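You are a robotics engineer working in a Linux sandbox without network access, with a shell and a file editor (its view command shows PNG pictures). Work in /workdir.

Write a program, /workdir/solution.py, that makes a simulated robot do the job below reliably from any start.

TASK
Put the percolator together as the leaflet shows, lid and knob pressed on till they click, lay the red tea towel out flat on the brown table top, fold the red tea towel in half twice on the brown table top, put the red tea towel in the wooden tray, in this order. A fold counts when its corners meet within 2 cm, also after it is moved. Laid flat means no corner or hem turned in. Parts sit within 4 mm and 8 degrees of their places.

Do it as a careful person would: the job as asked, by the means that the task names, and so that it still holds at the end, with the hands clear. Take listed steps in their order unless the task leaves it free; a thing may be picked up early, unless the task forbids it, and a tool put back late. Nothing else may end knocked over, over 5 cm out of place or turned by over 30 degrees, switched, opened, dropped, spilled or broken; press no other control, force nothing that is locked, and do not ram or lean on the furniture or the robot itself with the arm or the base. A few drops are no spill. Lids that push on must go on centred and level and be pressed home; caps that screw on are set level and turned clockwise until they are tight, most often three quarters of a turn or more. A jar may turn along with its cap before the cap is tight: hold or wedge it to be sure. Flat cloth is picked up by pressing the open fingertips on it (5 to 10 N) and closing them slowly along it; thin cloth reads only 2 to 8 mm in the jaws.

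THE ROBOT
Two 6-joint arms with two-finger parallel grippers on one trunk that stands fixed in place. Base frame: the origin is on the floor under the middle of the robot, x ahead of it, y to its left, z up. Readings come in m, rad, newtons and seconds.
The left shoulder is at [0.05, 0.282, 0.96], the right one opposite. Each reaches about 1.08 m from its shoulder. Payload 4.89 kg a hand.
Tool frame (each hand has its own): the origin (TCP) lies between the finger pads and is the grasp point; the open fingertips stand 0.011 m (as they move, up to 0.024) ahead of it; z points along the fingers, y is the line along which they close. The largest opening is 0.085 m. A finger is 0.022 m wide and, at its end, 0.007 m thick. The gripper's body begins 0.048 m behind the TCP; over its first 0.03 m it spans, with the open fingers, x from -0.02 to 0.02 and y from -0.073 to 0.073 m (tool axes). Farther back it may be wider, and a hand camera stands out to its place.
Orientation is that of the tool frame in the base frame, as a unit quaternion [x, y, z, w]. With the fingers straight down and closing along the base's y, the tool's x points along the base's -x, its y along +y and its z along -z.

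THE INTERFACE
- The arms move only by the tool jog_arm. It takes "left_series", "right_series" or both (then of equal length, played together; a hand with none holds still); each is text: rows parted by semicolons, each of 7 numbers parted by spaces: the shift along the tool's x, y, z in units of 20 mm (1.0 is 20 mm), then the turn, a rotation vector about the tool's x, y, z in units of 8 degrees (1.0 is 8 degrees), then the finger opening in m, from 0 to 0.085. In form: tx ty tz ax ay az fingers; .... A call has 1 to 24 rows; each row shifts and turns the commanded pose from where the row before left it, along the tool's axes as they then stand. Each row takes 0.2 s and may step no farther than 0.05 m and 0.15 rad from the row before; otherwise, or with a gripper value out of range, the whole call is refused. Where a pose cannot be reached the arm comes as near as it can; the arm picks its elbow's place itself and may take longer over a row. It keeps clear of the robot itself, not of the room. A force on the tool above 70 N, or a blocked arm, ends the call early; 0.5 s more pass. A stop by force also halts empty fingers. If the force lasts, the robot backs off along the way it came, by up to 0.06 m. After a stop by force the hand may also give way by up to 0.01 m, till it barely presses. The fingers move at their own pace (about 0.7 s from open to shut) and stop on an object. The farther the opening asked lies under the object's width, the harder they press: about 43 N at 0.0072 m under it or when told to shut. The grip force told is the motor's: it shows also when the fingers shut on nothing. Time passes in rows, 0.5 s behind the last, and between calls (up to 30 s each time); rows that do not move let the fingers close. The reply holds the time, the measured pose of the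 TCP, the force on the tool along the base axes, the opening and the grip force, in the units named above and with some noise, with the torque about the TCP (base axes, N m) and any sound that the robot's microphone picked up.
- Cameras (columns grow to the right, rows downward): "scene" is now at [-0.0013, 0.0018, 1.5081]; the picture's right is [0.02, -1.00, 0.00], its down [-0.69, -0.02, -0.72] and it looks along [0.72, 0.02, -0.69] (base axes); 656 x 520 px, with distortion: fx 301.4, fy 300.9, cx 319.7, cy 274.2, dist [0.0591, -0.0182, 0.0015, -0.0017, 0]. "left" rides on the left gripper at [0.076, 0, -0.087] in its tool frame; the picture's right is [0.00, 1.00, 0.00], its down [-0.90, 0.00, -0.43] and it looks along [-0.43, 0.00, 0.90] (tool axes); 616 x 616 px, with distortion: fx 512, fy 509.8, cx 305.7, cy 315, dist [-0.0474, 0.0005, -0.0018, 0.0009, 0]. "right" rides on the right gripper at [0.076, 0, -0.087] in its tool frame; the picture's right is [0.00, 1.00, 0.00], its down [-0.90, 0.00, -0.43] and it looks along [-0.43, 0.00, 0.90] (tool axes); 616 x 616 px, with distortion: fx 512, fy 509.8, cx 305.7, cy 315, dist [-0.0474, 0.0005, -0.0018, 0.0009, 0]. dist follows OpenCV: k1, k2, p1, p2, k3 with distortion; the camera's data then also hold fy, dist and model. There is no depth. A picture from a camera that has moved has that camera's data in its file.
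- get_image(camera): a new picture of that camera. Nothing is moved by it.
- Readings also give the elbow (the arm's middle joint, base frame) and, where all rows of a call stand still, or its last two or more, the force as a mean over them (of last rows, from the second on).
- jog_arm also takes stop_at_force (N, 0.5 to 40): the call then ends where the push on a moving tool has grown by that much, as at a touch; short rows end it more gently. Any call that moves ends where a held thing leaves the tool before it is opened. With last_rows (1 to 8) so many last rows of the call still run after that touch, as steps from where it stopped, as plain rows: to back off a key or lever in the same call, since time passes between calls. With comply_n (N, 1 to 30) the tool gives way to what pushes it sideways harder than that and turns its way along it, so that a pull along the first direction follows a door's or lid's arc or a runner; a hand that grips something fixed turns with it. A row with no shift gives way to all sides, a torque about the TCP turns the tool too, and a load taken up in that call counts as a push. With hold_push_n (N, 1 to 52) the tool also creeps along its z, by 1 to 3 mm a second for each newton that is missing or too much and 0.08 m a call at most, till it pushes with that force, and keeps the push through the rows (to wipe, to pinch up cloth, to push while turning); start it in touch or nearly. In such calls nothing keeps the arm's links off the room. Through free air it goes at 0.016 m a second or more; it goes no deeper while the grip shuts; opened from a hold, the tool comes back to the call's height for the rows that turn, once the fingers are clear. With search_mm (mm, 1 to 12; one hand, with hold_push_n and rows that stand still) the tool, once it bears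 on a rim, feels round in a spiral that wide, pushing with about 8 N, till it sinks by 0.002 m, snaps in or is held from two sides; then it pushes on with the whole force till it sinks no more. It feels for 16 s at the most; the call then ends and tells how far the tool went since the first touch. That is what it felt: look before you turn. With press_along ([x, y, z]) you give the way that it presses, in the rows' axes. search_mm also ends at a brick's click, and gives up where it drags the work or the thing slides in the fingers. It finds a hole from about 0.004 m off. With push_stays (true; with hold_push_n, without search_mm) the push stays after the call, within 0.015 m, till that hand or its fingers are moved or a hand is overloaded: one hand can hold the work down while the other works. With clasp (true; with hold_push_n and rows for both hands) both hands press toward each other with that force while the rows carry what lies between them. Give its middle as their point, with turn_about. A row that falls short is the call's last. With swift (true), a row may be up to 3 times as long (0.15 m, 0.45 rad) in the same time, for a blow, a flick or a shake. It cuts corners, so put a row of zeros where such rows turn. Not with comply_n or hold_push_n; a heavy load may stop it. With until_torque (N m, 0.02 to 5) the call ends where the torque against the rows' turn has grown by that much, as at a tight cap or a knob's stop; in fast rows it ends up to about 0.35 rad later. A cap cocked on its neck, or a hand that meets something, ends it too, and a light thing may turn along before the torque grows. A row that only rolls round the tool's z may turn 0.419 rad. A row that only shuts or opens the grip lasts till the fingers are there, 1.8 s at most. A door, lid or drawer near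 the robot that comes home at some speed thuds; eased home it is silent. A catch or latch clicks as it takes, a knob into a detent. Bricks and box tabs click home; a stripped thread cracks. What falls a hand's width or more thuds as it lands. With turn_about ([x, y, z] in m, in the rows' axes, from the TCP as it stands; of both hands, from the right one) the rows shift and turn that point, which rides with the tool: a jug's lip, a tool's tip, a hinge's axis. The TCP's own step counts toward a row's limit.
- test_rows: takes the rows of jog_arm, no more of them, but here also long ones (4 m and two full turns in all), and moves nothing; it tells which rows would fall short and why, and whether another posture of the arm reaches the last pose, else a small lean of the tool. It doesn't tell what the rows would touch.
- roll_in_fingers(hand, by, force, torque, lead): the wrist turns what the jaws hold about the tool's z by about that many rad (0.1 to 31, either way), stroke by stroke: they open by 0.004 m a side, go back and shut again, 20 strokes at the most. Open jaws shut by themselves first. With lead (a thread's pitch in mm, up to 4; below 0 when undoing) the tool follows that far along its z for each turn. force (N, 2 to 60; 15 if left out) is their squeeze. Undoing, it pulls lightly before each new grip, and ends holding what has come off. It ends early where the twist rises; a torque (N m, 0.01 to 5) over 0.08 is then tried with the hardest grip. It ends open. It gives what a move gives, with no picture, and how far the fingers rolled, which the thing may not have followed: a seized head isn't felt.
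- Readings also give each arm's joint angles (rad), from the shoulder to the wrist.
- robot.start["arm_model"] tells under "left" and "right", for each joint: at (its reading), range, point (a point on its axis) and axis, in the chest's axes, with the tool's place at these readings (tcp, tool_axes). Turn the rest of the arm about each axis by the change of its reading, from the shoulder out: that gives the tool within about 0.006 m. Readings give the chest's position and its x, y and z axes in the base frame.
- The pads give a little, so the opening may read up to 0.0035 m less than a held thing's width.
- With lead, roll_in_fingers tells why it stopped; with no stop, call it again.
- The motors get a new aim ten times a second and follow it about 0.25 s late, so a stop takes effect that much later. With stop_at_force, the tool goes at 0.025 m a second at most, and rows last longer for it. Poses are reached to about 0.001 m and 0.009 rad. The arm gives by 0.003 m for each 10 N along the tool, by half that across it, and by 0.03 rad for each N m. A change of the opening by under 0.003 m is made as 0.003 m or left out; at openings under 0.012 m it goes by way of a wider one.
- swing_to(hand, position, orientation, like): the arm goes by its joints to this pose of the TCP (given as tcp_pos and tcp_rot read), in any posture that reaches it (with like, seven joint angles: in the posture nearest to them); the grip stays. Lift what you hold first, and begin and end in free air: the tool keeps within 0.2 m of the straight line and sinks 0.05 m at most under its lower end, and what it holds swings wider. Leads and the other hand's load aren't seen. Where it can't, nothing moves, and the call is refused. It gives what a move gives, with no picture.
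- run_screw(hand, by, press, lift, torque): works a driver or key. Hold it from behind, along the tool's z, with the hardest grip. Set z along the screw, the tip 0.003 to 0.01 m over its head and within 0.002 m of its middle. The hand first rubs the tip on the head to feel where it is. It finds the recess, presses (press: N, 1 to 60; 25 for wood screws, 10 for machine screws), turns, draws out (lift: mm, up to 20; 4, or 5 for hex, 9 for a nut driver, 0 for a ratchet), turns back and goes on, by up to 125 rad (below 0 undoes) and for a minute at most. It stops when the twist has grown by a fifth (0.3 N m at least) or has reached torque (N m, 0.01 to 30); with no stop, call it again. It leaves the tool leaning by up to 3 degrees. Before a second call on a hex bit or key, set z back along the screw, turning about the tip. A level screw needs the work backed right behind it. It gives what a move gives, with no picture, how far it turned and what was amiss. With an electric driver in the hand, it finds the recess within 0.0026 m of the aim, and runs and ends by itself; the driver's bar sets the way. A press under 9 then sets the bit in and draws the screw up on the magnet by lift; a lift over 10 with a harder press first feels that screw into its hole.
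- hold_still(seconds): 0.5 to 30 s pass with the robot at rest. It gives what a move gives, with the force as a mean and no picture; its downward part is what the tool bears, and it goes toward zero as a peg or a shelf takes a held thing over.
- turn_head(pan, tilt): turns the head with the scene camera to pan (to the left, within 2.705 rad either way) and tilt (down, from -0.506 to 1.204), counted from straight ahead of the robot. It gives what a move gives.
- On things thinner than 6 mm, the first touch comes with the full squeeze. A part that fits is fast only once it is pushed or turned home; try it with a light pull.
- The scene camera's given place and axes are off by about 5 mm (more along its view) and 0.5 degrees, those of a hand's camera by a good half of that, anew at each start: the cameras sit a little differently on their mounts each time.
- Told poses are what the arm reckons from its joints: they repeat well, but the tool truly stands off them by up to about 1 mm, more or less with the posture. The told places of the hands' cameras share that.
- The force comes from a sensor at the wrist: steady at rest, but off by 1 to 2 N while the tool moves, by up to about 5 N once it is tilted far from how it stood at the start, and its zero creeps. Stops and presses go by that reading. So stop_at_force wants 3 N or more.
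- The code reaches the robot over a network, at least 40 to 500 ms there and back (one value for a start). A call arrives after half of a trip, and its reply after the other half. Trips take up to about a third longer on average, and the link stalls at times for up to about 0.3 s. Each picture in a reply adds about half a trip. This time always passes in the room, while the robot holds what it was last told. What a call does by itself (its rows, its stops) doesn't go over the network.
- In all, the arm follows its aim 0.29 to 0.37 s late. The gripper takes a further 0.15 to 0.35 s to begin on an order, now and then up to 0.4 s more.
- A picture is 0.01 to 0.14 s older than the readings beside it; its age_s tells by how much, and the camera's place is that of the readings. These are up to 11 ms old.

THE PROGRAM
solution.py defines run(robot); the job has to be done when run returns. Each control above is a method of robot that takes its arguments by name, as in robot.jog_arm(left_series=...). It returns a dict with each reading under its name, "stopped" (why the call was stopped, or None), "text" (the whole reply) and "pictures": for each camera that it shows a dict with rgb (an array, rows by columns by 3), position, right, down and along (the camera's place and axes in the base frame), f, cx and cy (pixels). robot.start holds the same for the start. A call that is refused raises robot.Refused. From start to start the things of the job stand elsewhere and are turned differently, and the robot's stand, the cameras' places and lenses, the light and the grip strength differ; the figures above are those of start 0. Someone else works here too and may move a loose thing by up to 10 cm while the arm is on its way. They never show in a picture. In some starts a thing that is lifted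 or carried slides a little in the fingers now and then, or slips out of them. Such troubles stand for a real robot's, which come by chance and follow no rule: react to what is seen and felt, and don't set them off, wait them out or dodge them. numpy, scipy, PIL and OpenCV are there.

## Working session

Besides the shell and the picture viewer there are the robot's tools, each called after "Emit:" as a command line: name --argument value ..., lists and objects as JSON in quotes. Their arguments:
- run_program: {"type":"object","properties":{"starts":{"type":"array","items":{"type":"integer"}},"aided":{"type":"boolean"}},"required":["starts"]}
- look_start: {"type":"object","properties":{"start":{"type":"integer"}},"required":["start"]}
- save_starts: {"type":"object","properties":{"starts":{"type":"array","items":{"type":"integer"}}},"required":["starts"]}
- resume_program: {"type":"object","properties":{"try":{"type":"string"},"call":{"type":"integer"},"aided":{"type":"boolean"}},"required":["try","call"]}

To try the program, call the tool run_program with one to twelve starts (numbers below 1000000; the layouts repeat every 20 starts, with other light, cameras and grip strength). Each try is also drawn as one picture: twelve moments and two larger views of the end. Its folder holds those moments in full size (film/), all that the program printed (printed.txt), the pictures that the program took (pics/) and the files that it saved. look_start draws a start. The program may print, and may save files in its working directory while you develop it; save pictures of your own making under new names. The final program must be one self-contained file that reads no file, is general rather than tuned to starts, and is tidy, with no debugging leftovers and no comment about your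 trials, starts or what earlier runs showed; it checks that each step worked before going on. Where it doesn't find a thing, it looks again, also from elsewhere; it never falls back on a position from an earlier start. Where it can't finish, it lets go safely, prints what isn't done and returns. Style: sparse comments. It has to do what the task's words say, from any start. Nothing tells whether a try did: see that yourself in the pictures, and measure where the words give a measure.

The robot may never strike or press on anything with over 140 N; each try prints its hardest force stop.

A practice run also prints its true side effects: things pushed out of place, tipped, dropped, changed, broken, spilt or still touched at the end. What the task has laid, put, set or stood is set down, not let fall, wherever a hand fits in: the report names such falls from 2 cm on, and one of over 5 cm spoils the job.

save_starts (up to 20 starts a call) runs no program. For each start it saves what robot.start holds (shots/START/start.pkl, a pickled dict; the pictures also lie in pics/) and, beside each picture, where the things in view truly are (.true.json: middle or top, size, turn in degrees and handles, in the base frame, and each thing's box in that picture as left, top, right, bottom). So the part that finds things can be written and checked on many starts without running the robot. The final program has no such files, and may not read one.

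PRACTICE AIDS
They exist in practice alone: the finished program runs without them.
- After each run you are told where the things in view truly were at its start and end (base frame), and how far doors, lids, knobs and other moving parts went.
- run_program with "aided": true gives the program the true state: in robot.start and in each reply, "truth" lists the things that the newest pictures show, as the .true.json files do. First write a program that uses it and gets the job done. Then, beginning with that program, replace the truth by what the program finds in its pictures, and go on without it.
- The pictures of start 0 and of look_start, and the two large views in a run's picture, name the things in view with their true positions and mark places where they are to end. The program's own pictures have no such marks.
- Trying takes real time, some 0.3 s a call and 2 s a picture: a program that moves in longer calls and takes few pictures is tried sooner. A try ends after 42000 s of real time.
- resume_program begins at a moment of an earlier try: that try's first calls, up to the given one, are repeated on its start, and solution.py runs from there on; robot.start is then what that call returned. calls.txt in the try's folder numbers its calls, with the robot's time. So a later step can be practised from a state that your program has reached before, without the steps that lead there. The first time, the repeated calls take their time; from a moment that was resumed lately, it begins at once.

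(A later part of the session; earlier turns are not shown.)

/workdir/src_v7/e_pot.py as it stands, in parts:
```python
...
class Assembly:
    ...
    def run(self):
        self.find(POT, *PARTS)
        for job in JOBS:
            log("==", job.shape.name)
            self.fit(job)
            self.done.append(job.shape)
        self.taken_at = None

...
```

View /workdir/v/tray82.png

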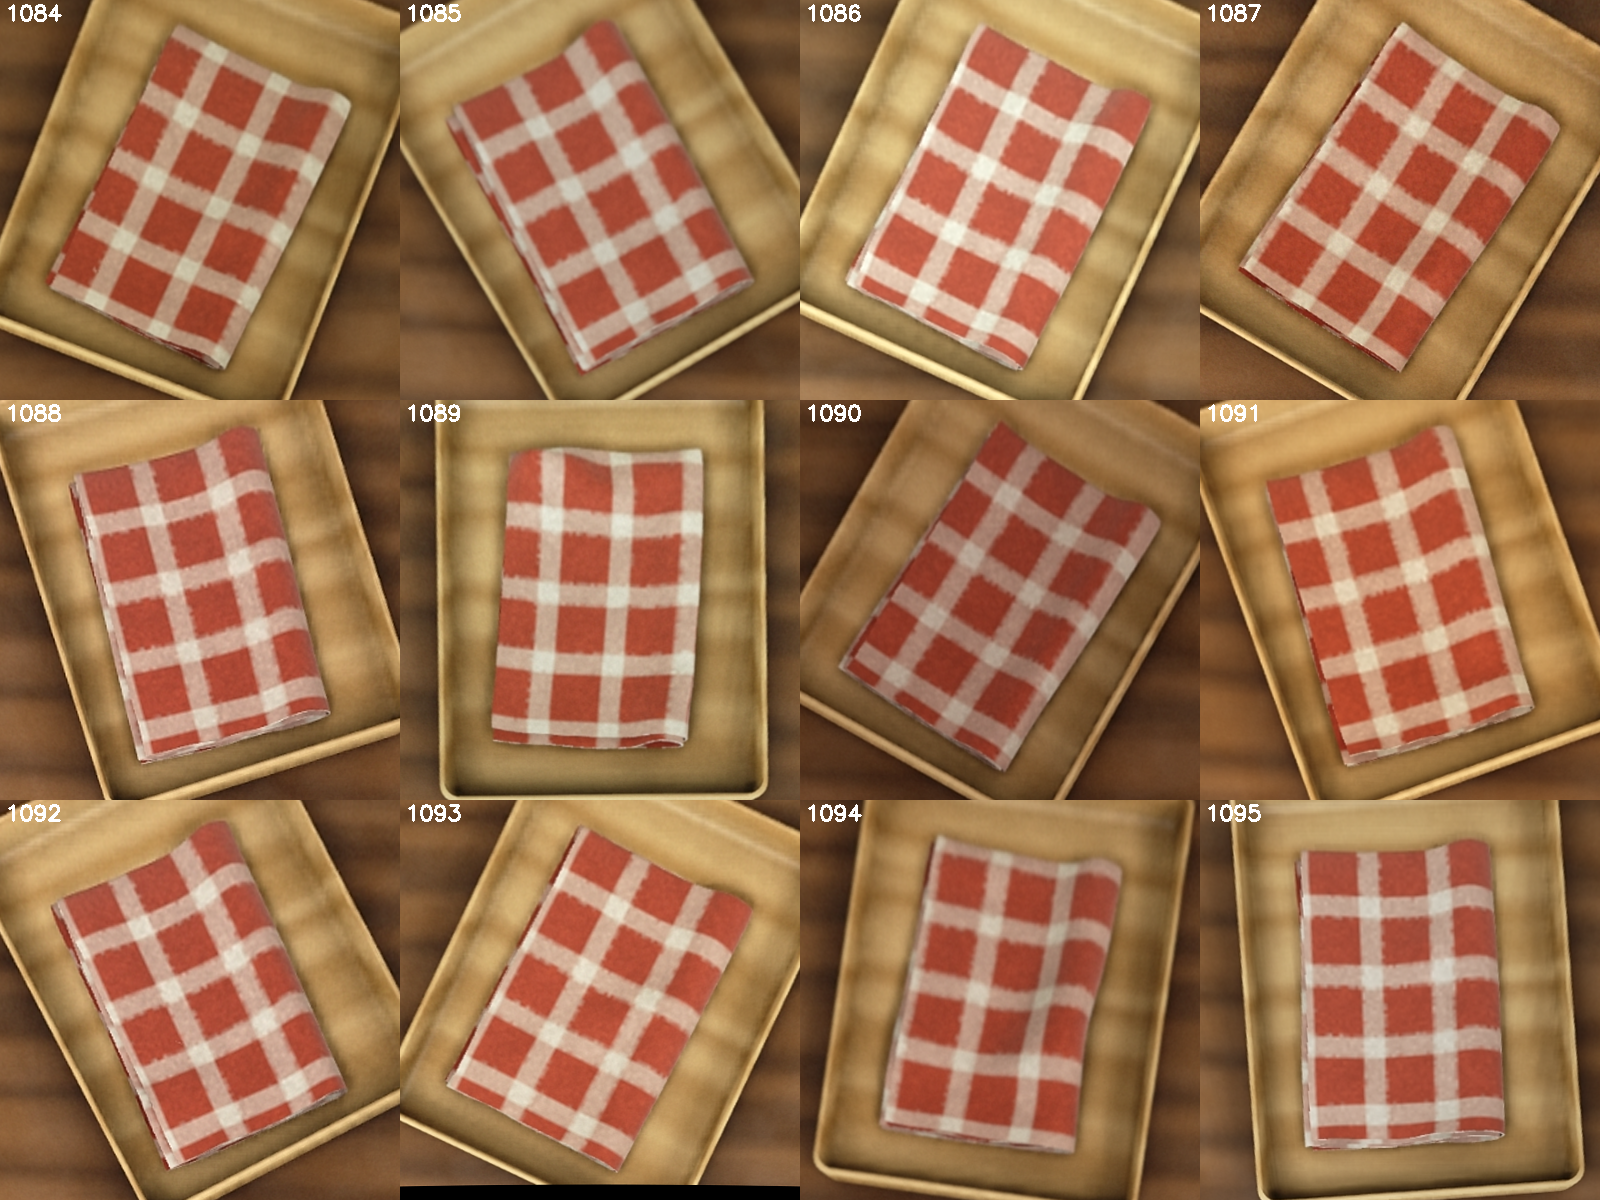

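View /workdir/v/flat82.png

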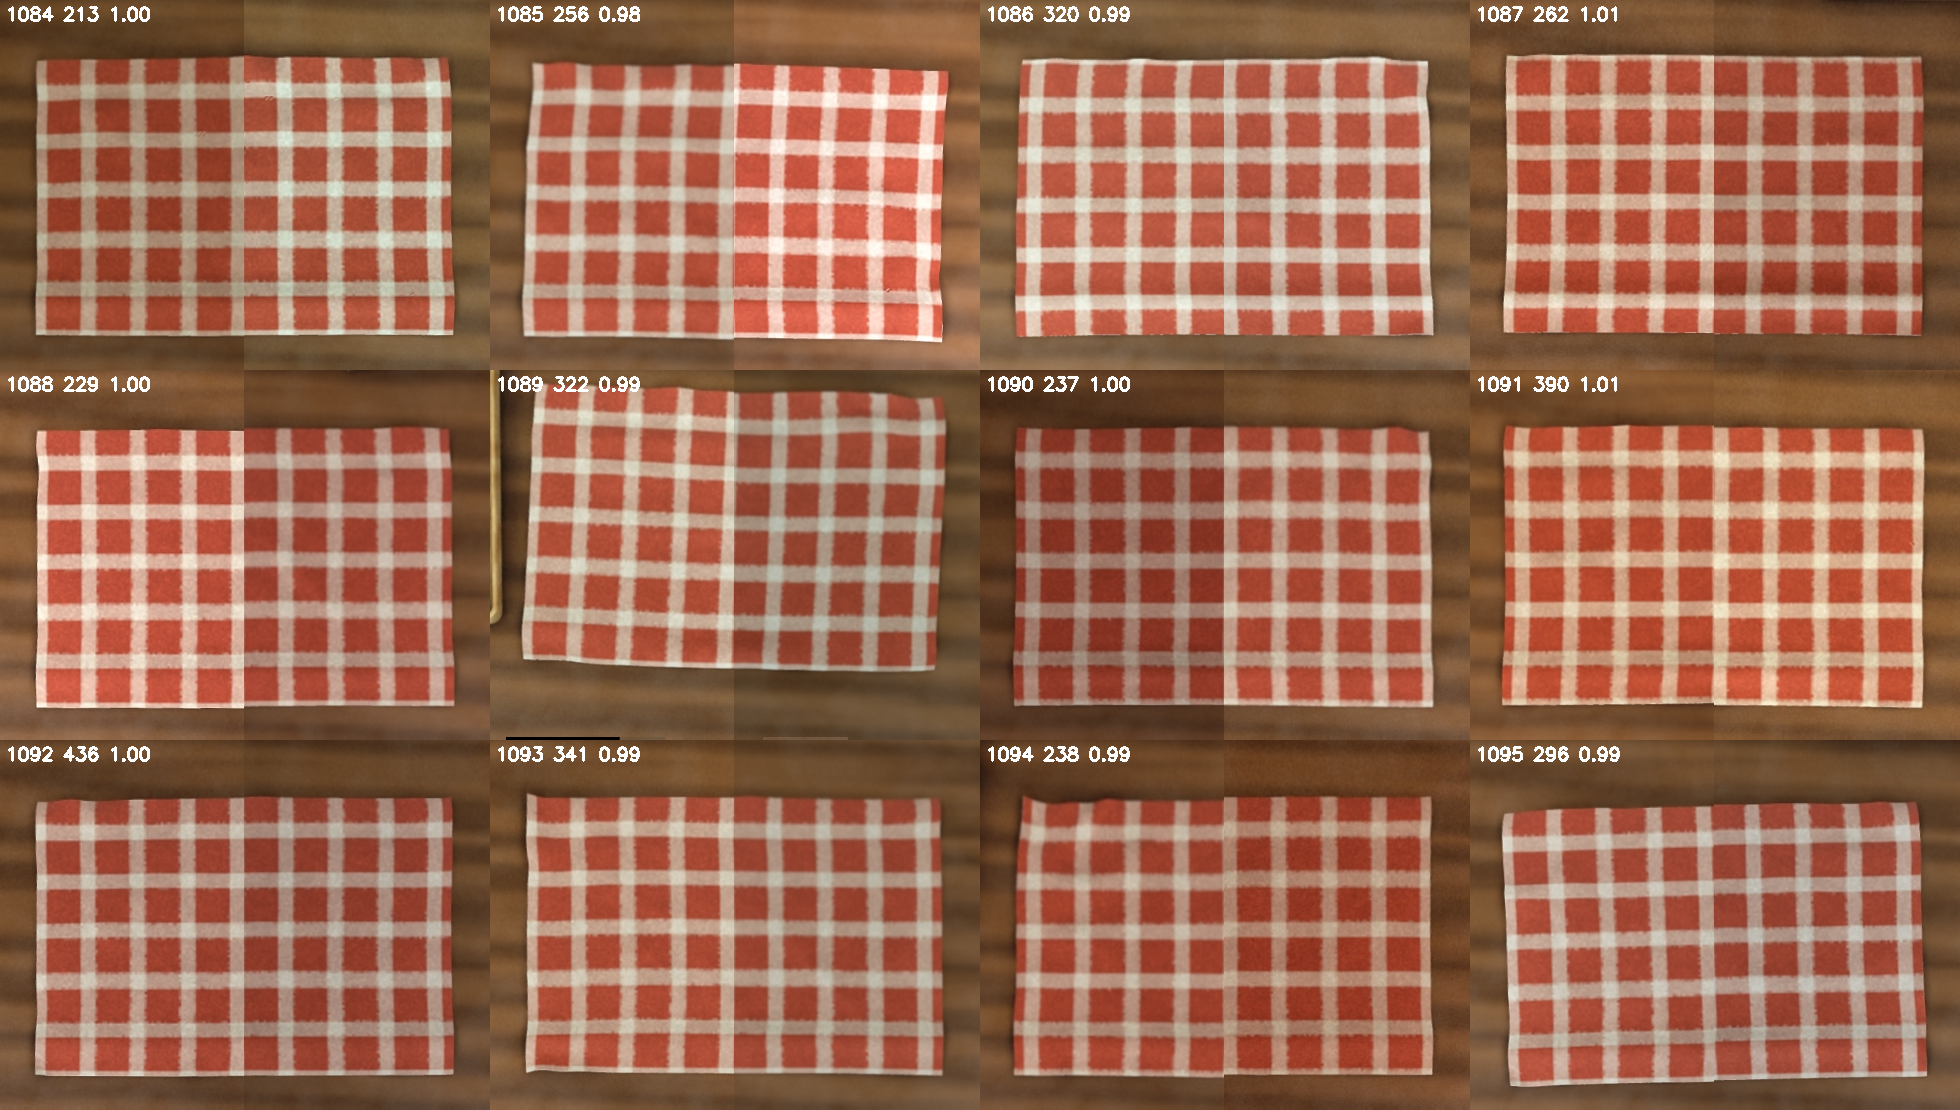

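View /workdir/v/asm82.png

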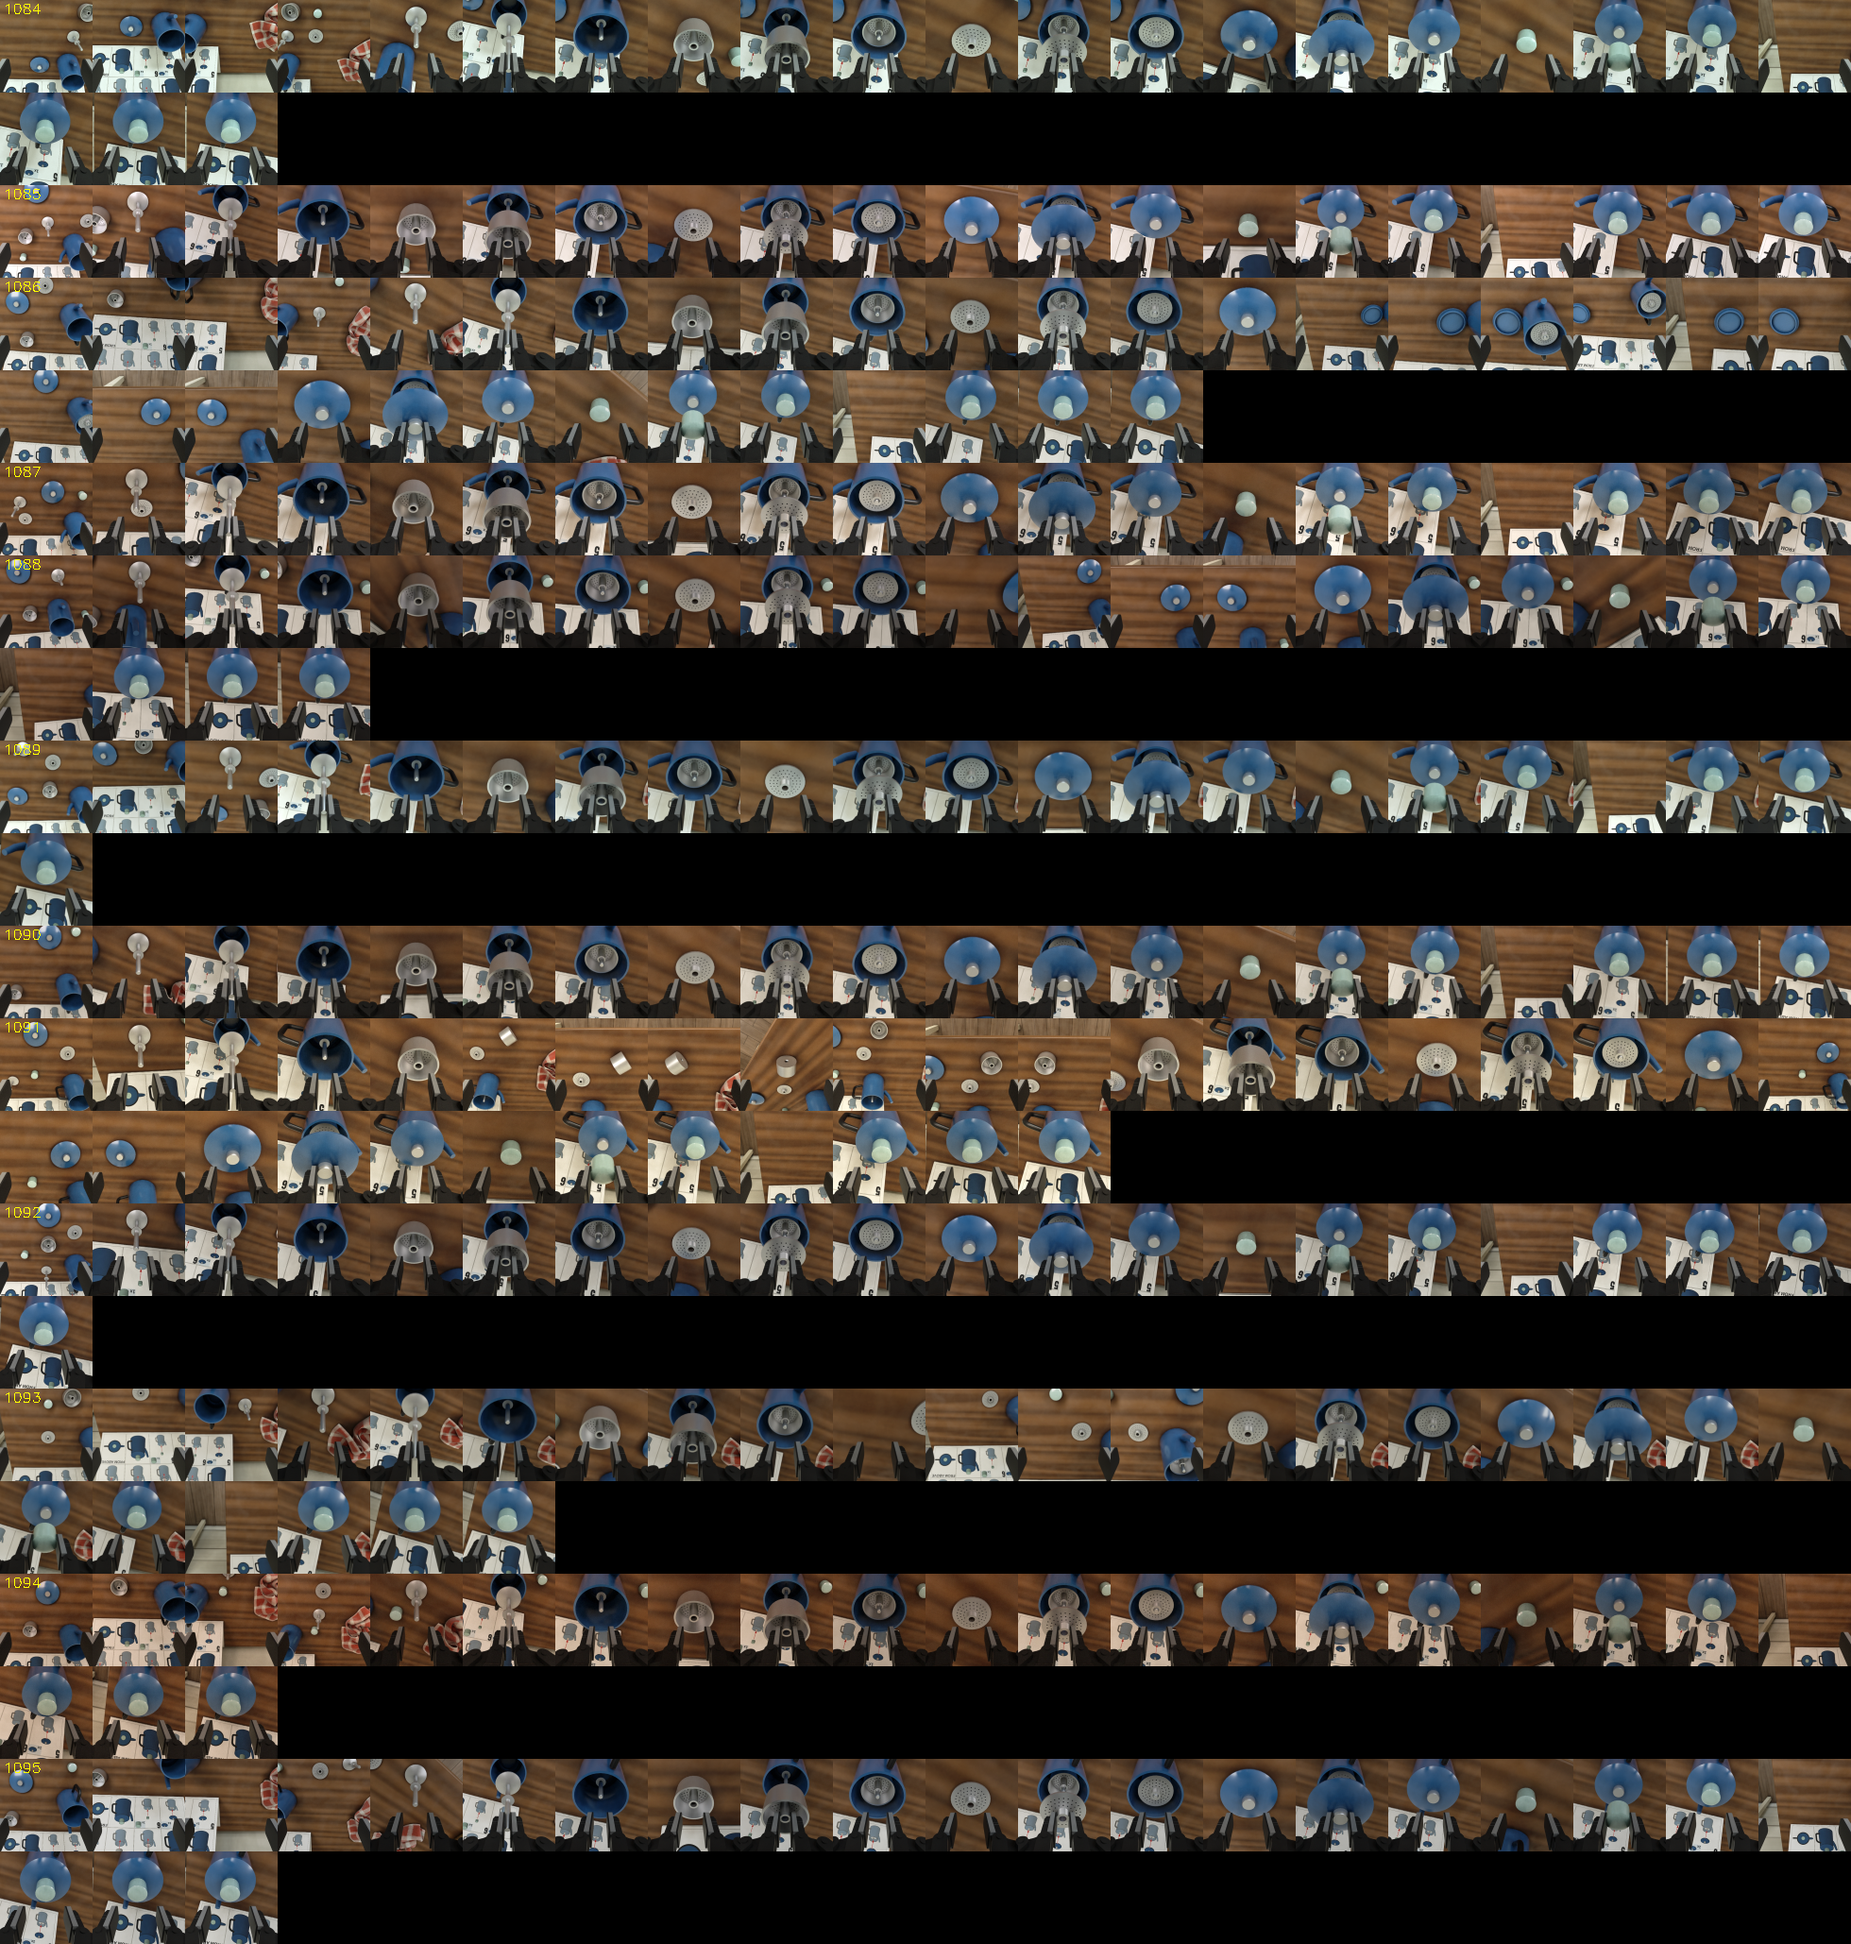

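```bash
cd /workdir; python3 - <<'E'
import cv2,glob,numpy as np
def row(run,nums):
    out=[]
    for n in nums:
        f=glob.glob('runs/%s/pics/%03d_*.png'%(run,n))
        im=cv2.resize(cv2.imread(f[0]),(320,320),interpolation=cv2.INTER_AREA) if f else np.zeros((320,320,3),np.uint8)
        cv2.putText(im,'%s %s'%(run[-4:],f[0].split('/')[-1][:-4] if f else n),(4,18),0,0.55,(0,255,255),2); out.append(im)
    return np.hstack(out)
def nums(run): return [int(f.split('/')[-1][:3]) for f in sorted(glob.glob('runs/%s/pics/*.png'%run)) if '/000_' not in f]
a=nums('082_start1086'); b=nums('082_start1091'); c=nums('082_start1089')
print([n for n in c if n>360])
cv2.imwrite('v/a.png',np.vstack([row('082_start1086',[a[i] for i in(13,14,16,19,21,25)]),row('082_start1091',[b[i] for i in(4,5,6,10,18,19)]),row('082_start1089',[n for n in c if n>360][:6])]))
E
sed -n 1,3p runs/082_start1086/calls.txt; grep -n -i "thud\|sound\|left the tool\|slip" runs/082_start*/calls.txt | head; ls runs/082_start1086
```

```text
[361, 373, 374, 379, 380, 382, 388, 389, 392, 397, 398, 399, 401, 410, 415, 417, 420, 429, 430]
1 2.4 s jog_arm
2 2.5 s get_image
3 5.6 s jog_arm
calls.txt
film
film.png
pics
printed.txt
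solution.py
```

View /workdir/v/a.png

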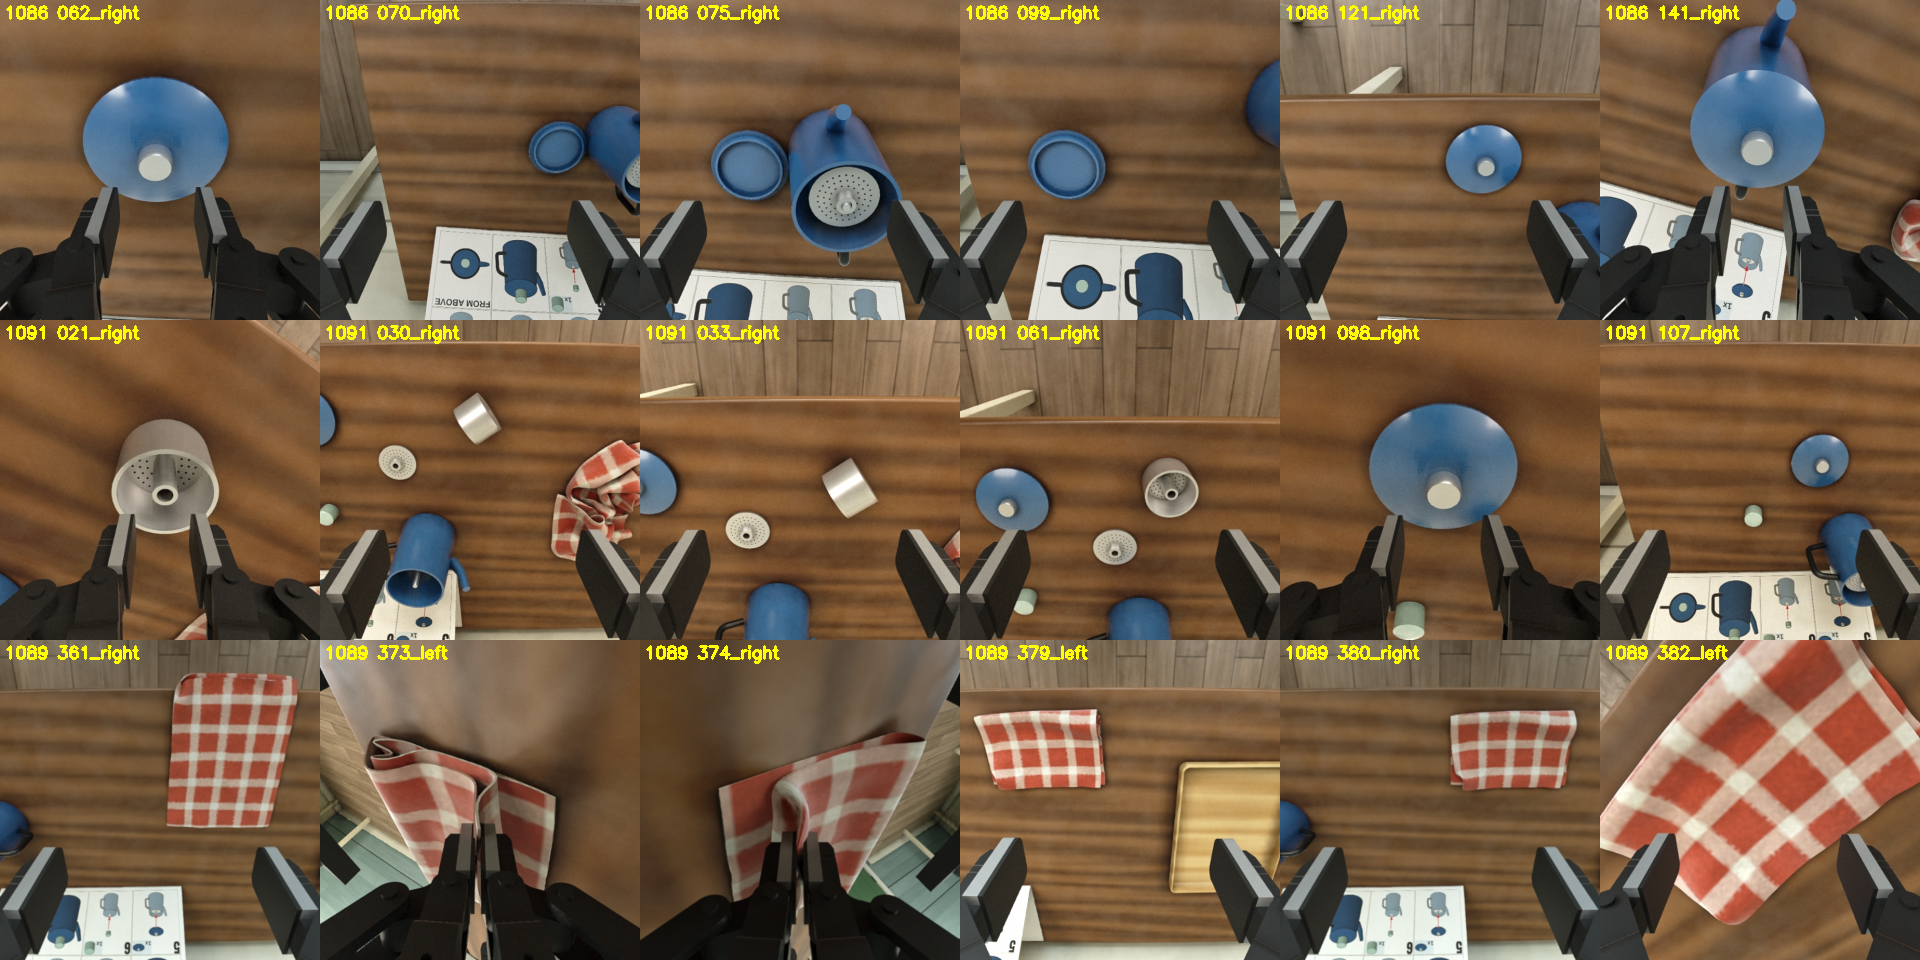

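View /workdir/runs/082_start1091/film.png

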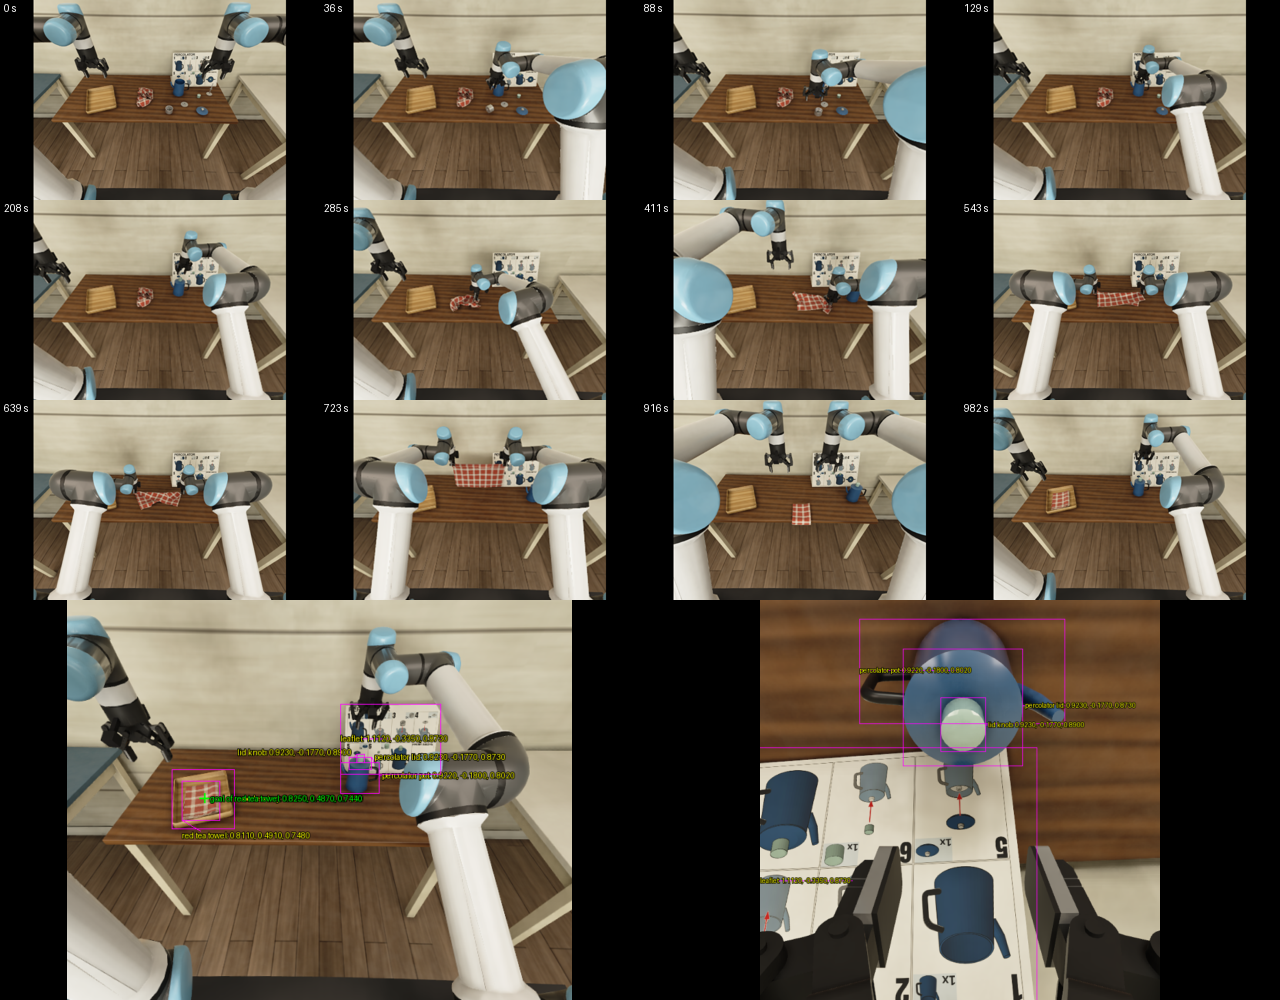

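```bash
cd /workdir && cmp solution.py runs/082_start1095/solution.py && cmp solution.py clean_v7.py && echo "identical to the tested file"; grep -n "^import\|^from" solution.py; echo "-- leftovers:"; grep -n -i "truth\|open(\|pickle\|json\|imwrite\|imread\|log(\|debug\|trial\|earlier\|TODO" solution.py; echo "-- prints/comments:"; grep -n "print(\|^ *#\|  # " solution.py
```

```text
identical to the tested file
2:from collections import namedtuple
3:from contextlib import suppress
4:from copy import copy
5:from itertools import islice, product
7:import cv2
8:import numpy as np
9:from scipy import ndimage as ndi
10:from scipy.spatial.transform import Rotation as Rot
-- leftovers:
256:    x = np.log(cv2.GaussianBlur(rgb.astype(np.float32), (0, 0), blur) + 4)
418:        trials = np.clip(guesses[:, None] + 0.0007 * span * noise, lo, hi)
419:        score = scores(trials, span)
420:        guesses = trials[np.arange(len(trials)), score.argmax(1)][np.argsort(-score.max(1))[:len(trials) // 2 + 1]]
-- prints/comments:
123:# Cameras
260:# The percolator's parts as the cameras see them
262:# rings: (radius, height, polarity, the part that shows); walls: (radius, height) at both ends;
263:# paint: (radius, height) of a plain ring; tilts: the span of tilts in which these edges show; least: the share of them to be seen
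284:# For the barrel-shaped parts: the radius of the mouth, whether it is at the top, and the share of its rim that has to show
439:# Moving the robot
467:            # After an unforeseen collision, the arms only move slowly and stop at a touch.
578:# Putting the percolator together
580:# grip: the width held; opening: the jaws before and after; tips: the fingertips' height over the part's foot;
581:# entry, seat: the height of its foot over the table where it meets its place and where it is home
589:# For righting a part: the tilt at which it lies or from which it settles upright, and its grips as (height on the axis, width, roll)
1004:# Seeing the towel and the tray
1345:# Handling cloth
1348:# spot: where the jaws shut; sweep: how far they travel to it while they shut; R: the tool's axes; span: the opening before;
1349:# rise: how much higher the inner finger stands than the outer one, which travels
1611:# Spreading, folding and putting away the towel
1698:        # A hem that stays short is held double at one end.
1721:            # Held by a diagonal, it lies double: the hand that stays is the one to which the upper layer's long hem runs.
1743:        # Laid away by its near hem it is turned over, so that what was tucked under comes to lie on top.
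2019:        print("Done.")
2021:        print("Stopped: %s. Not done: %s." % (why, "; ".join(undone)))
```

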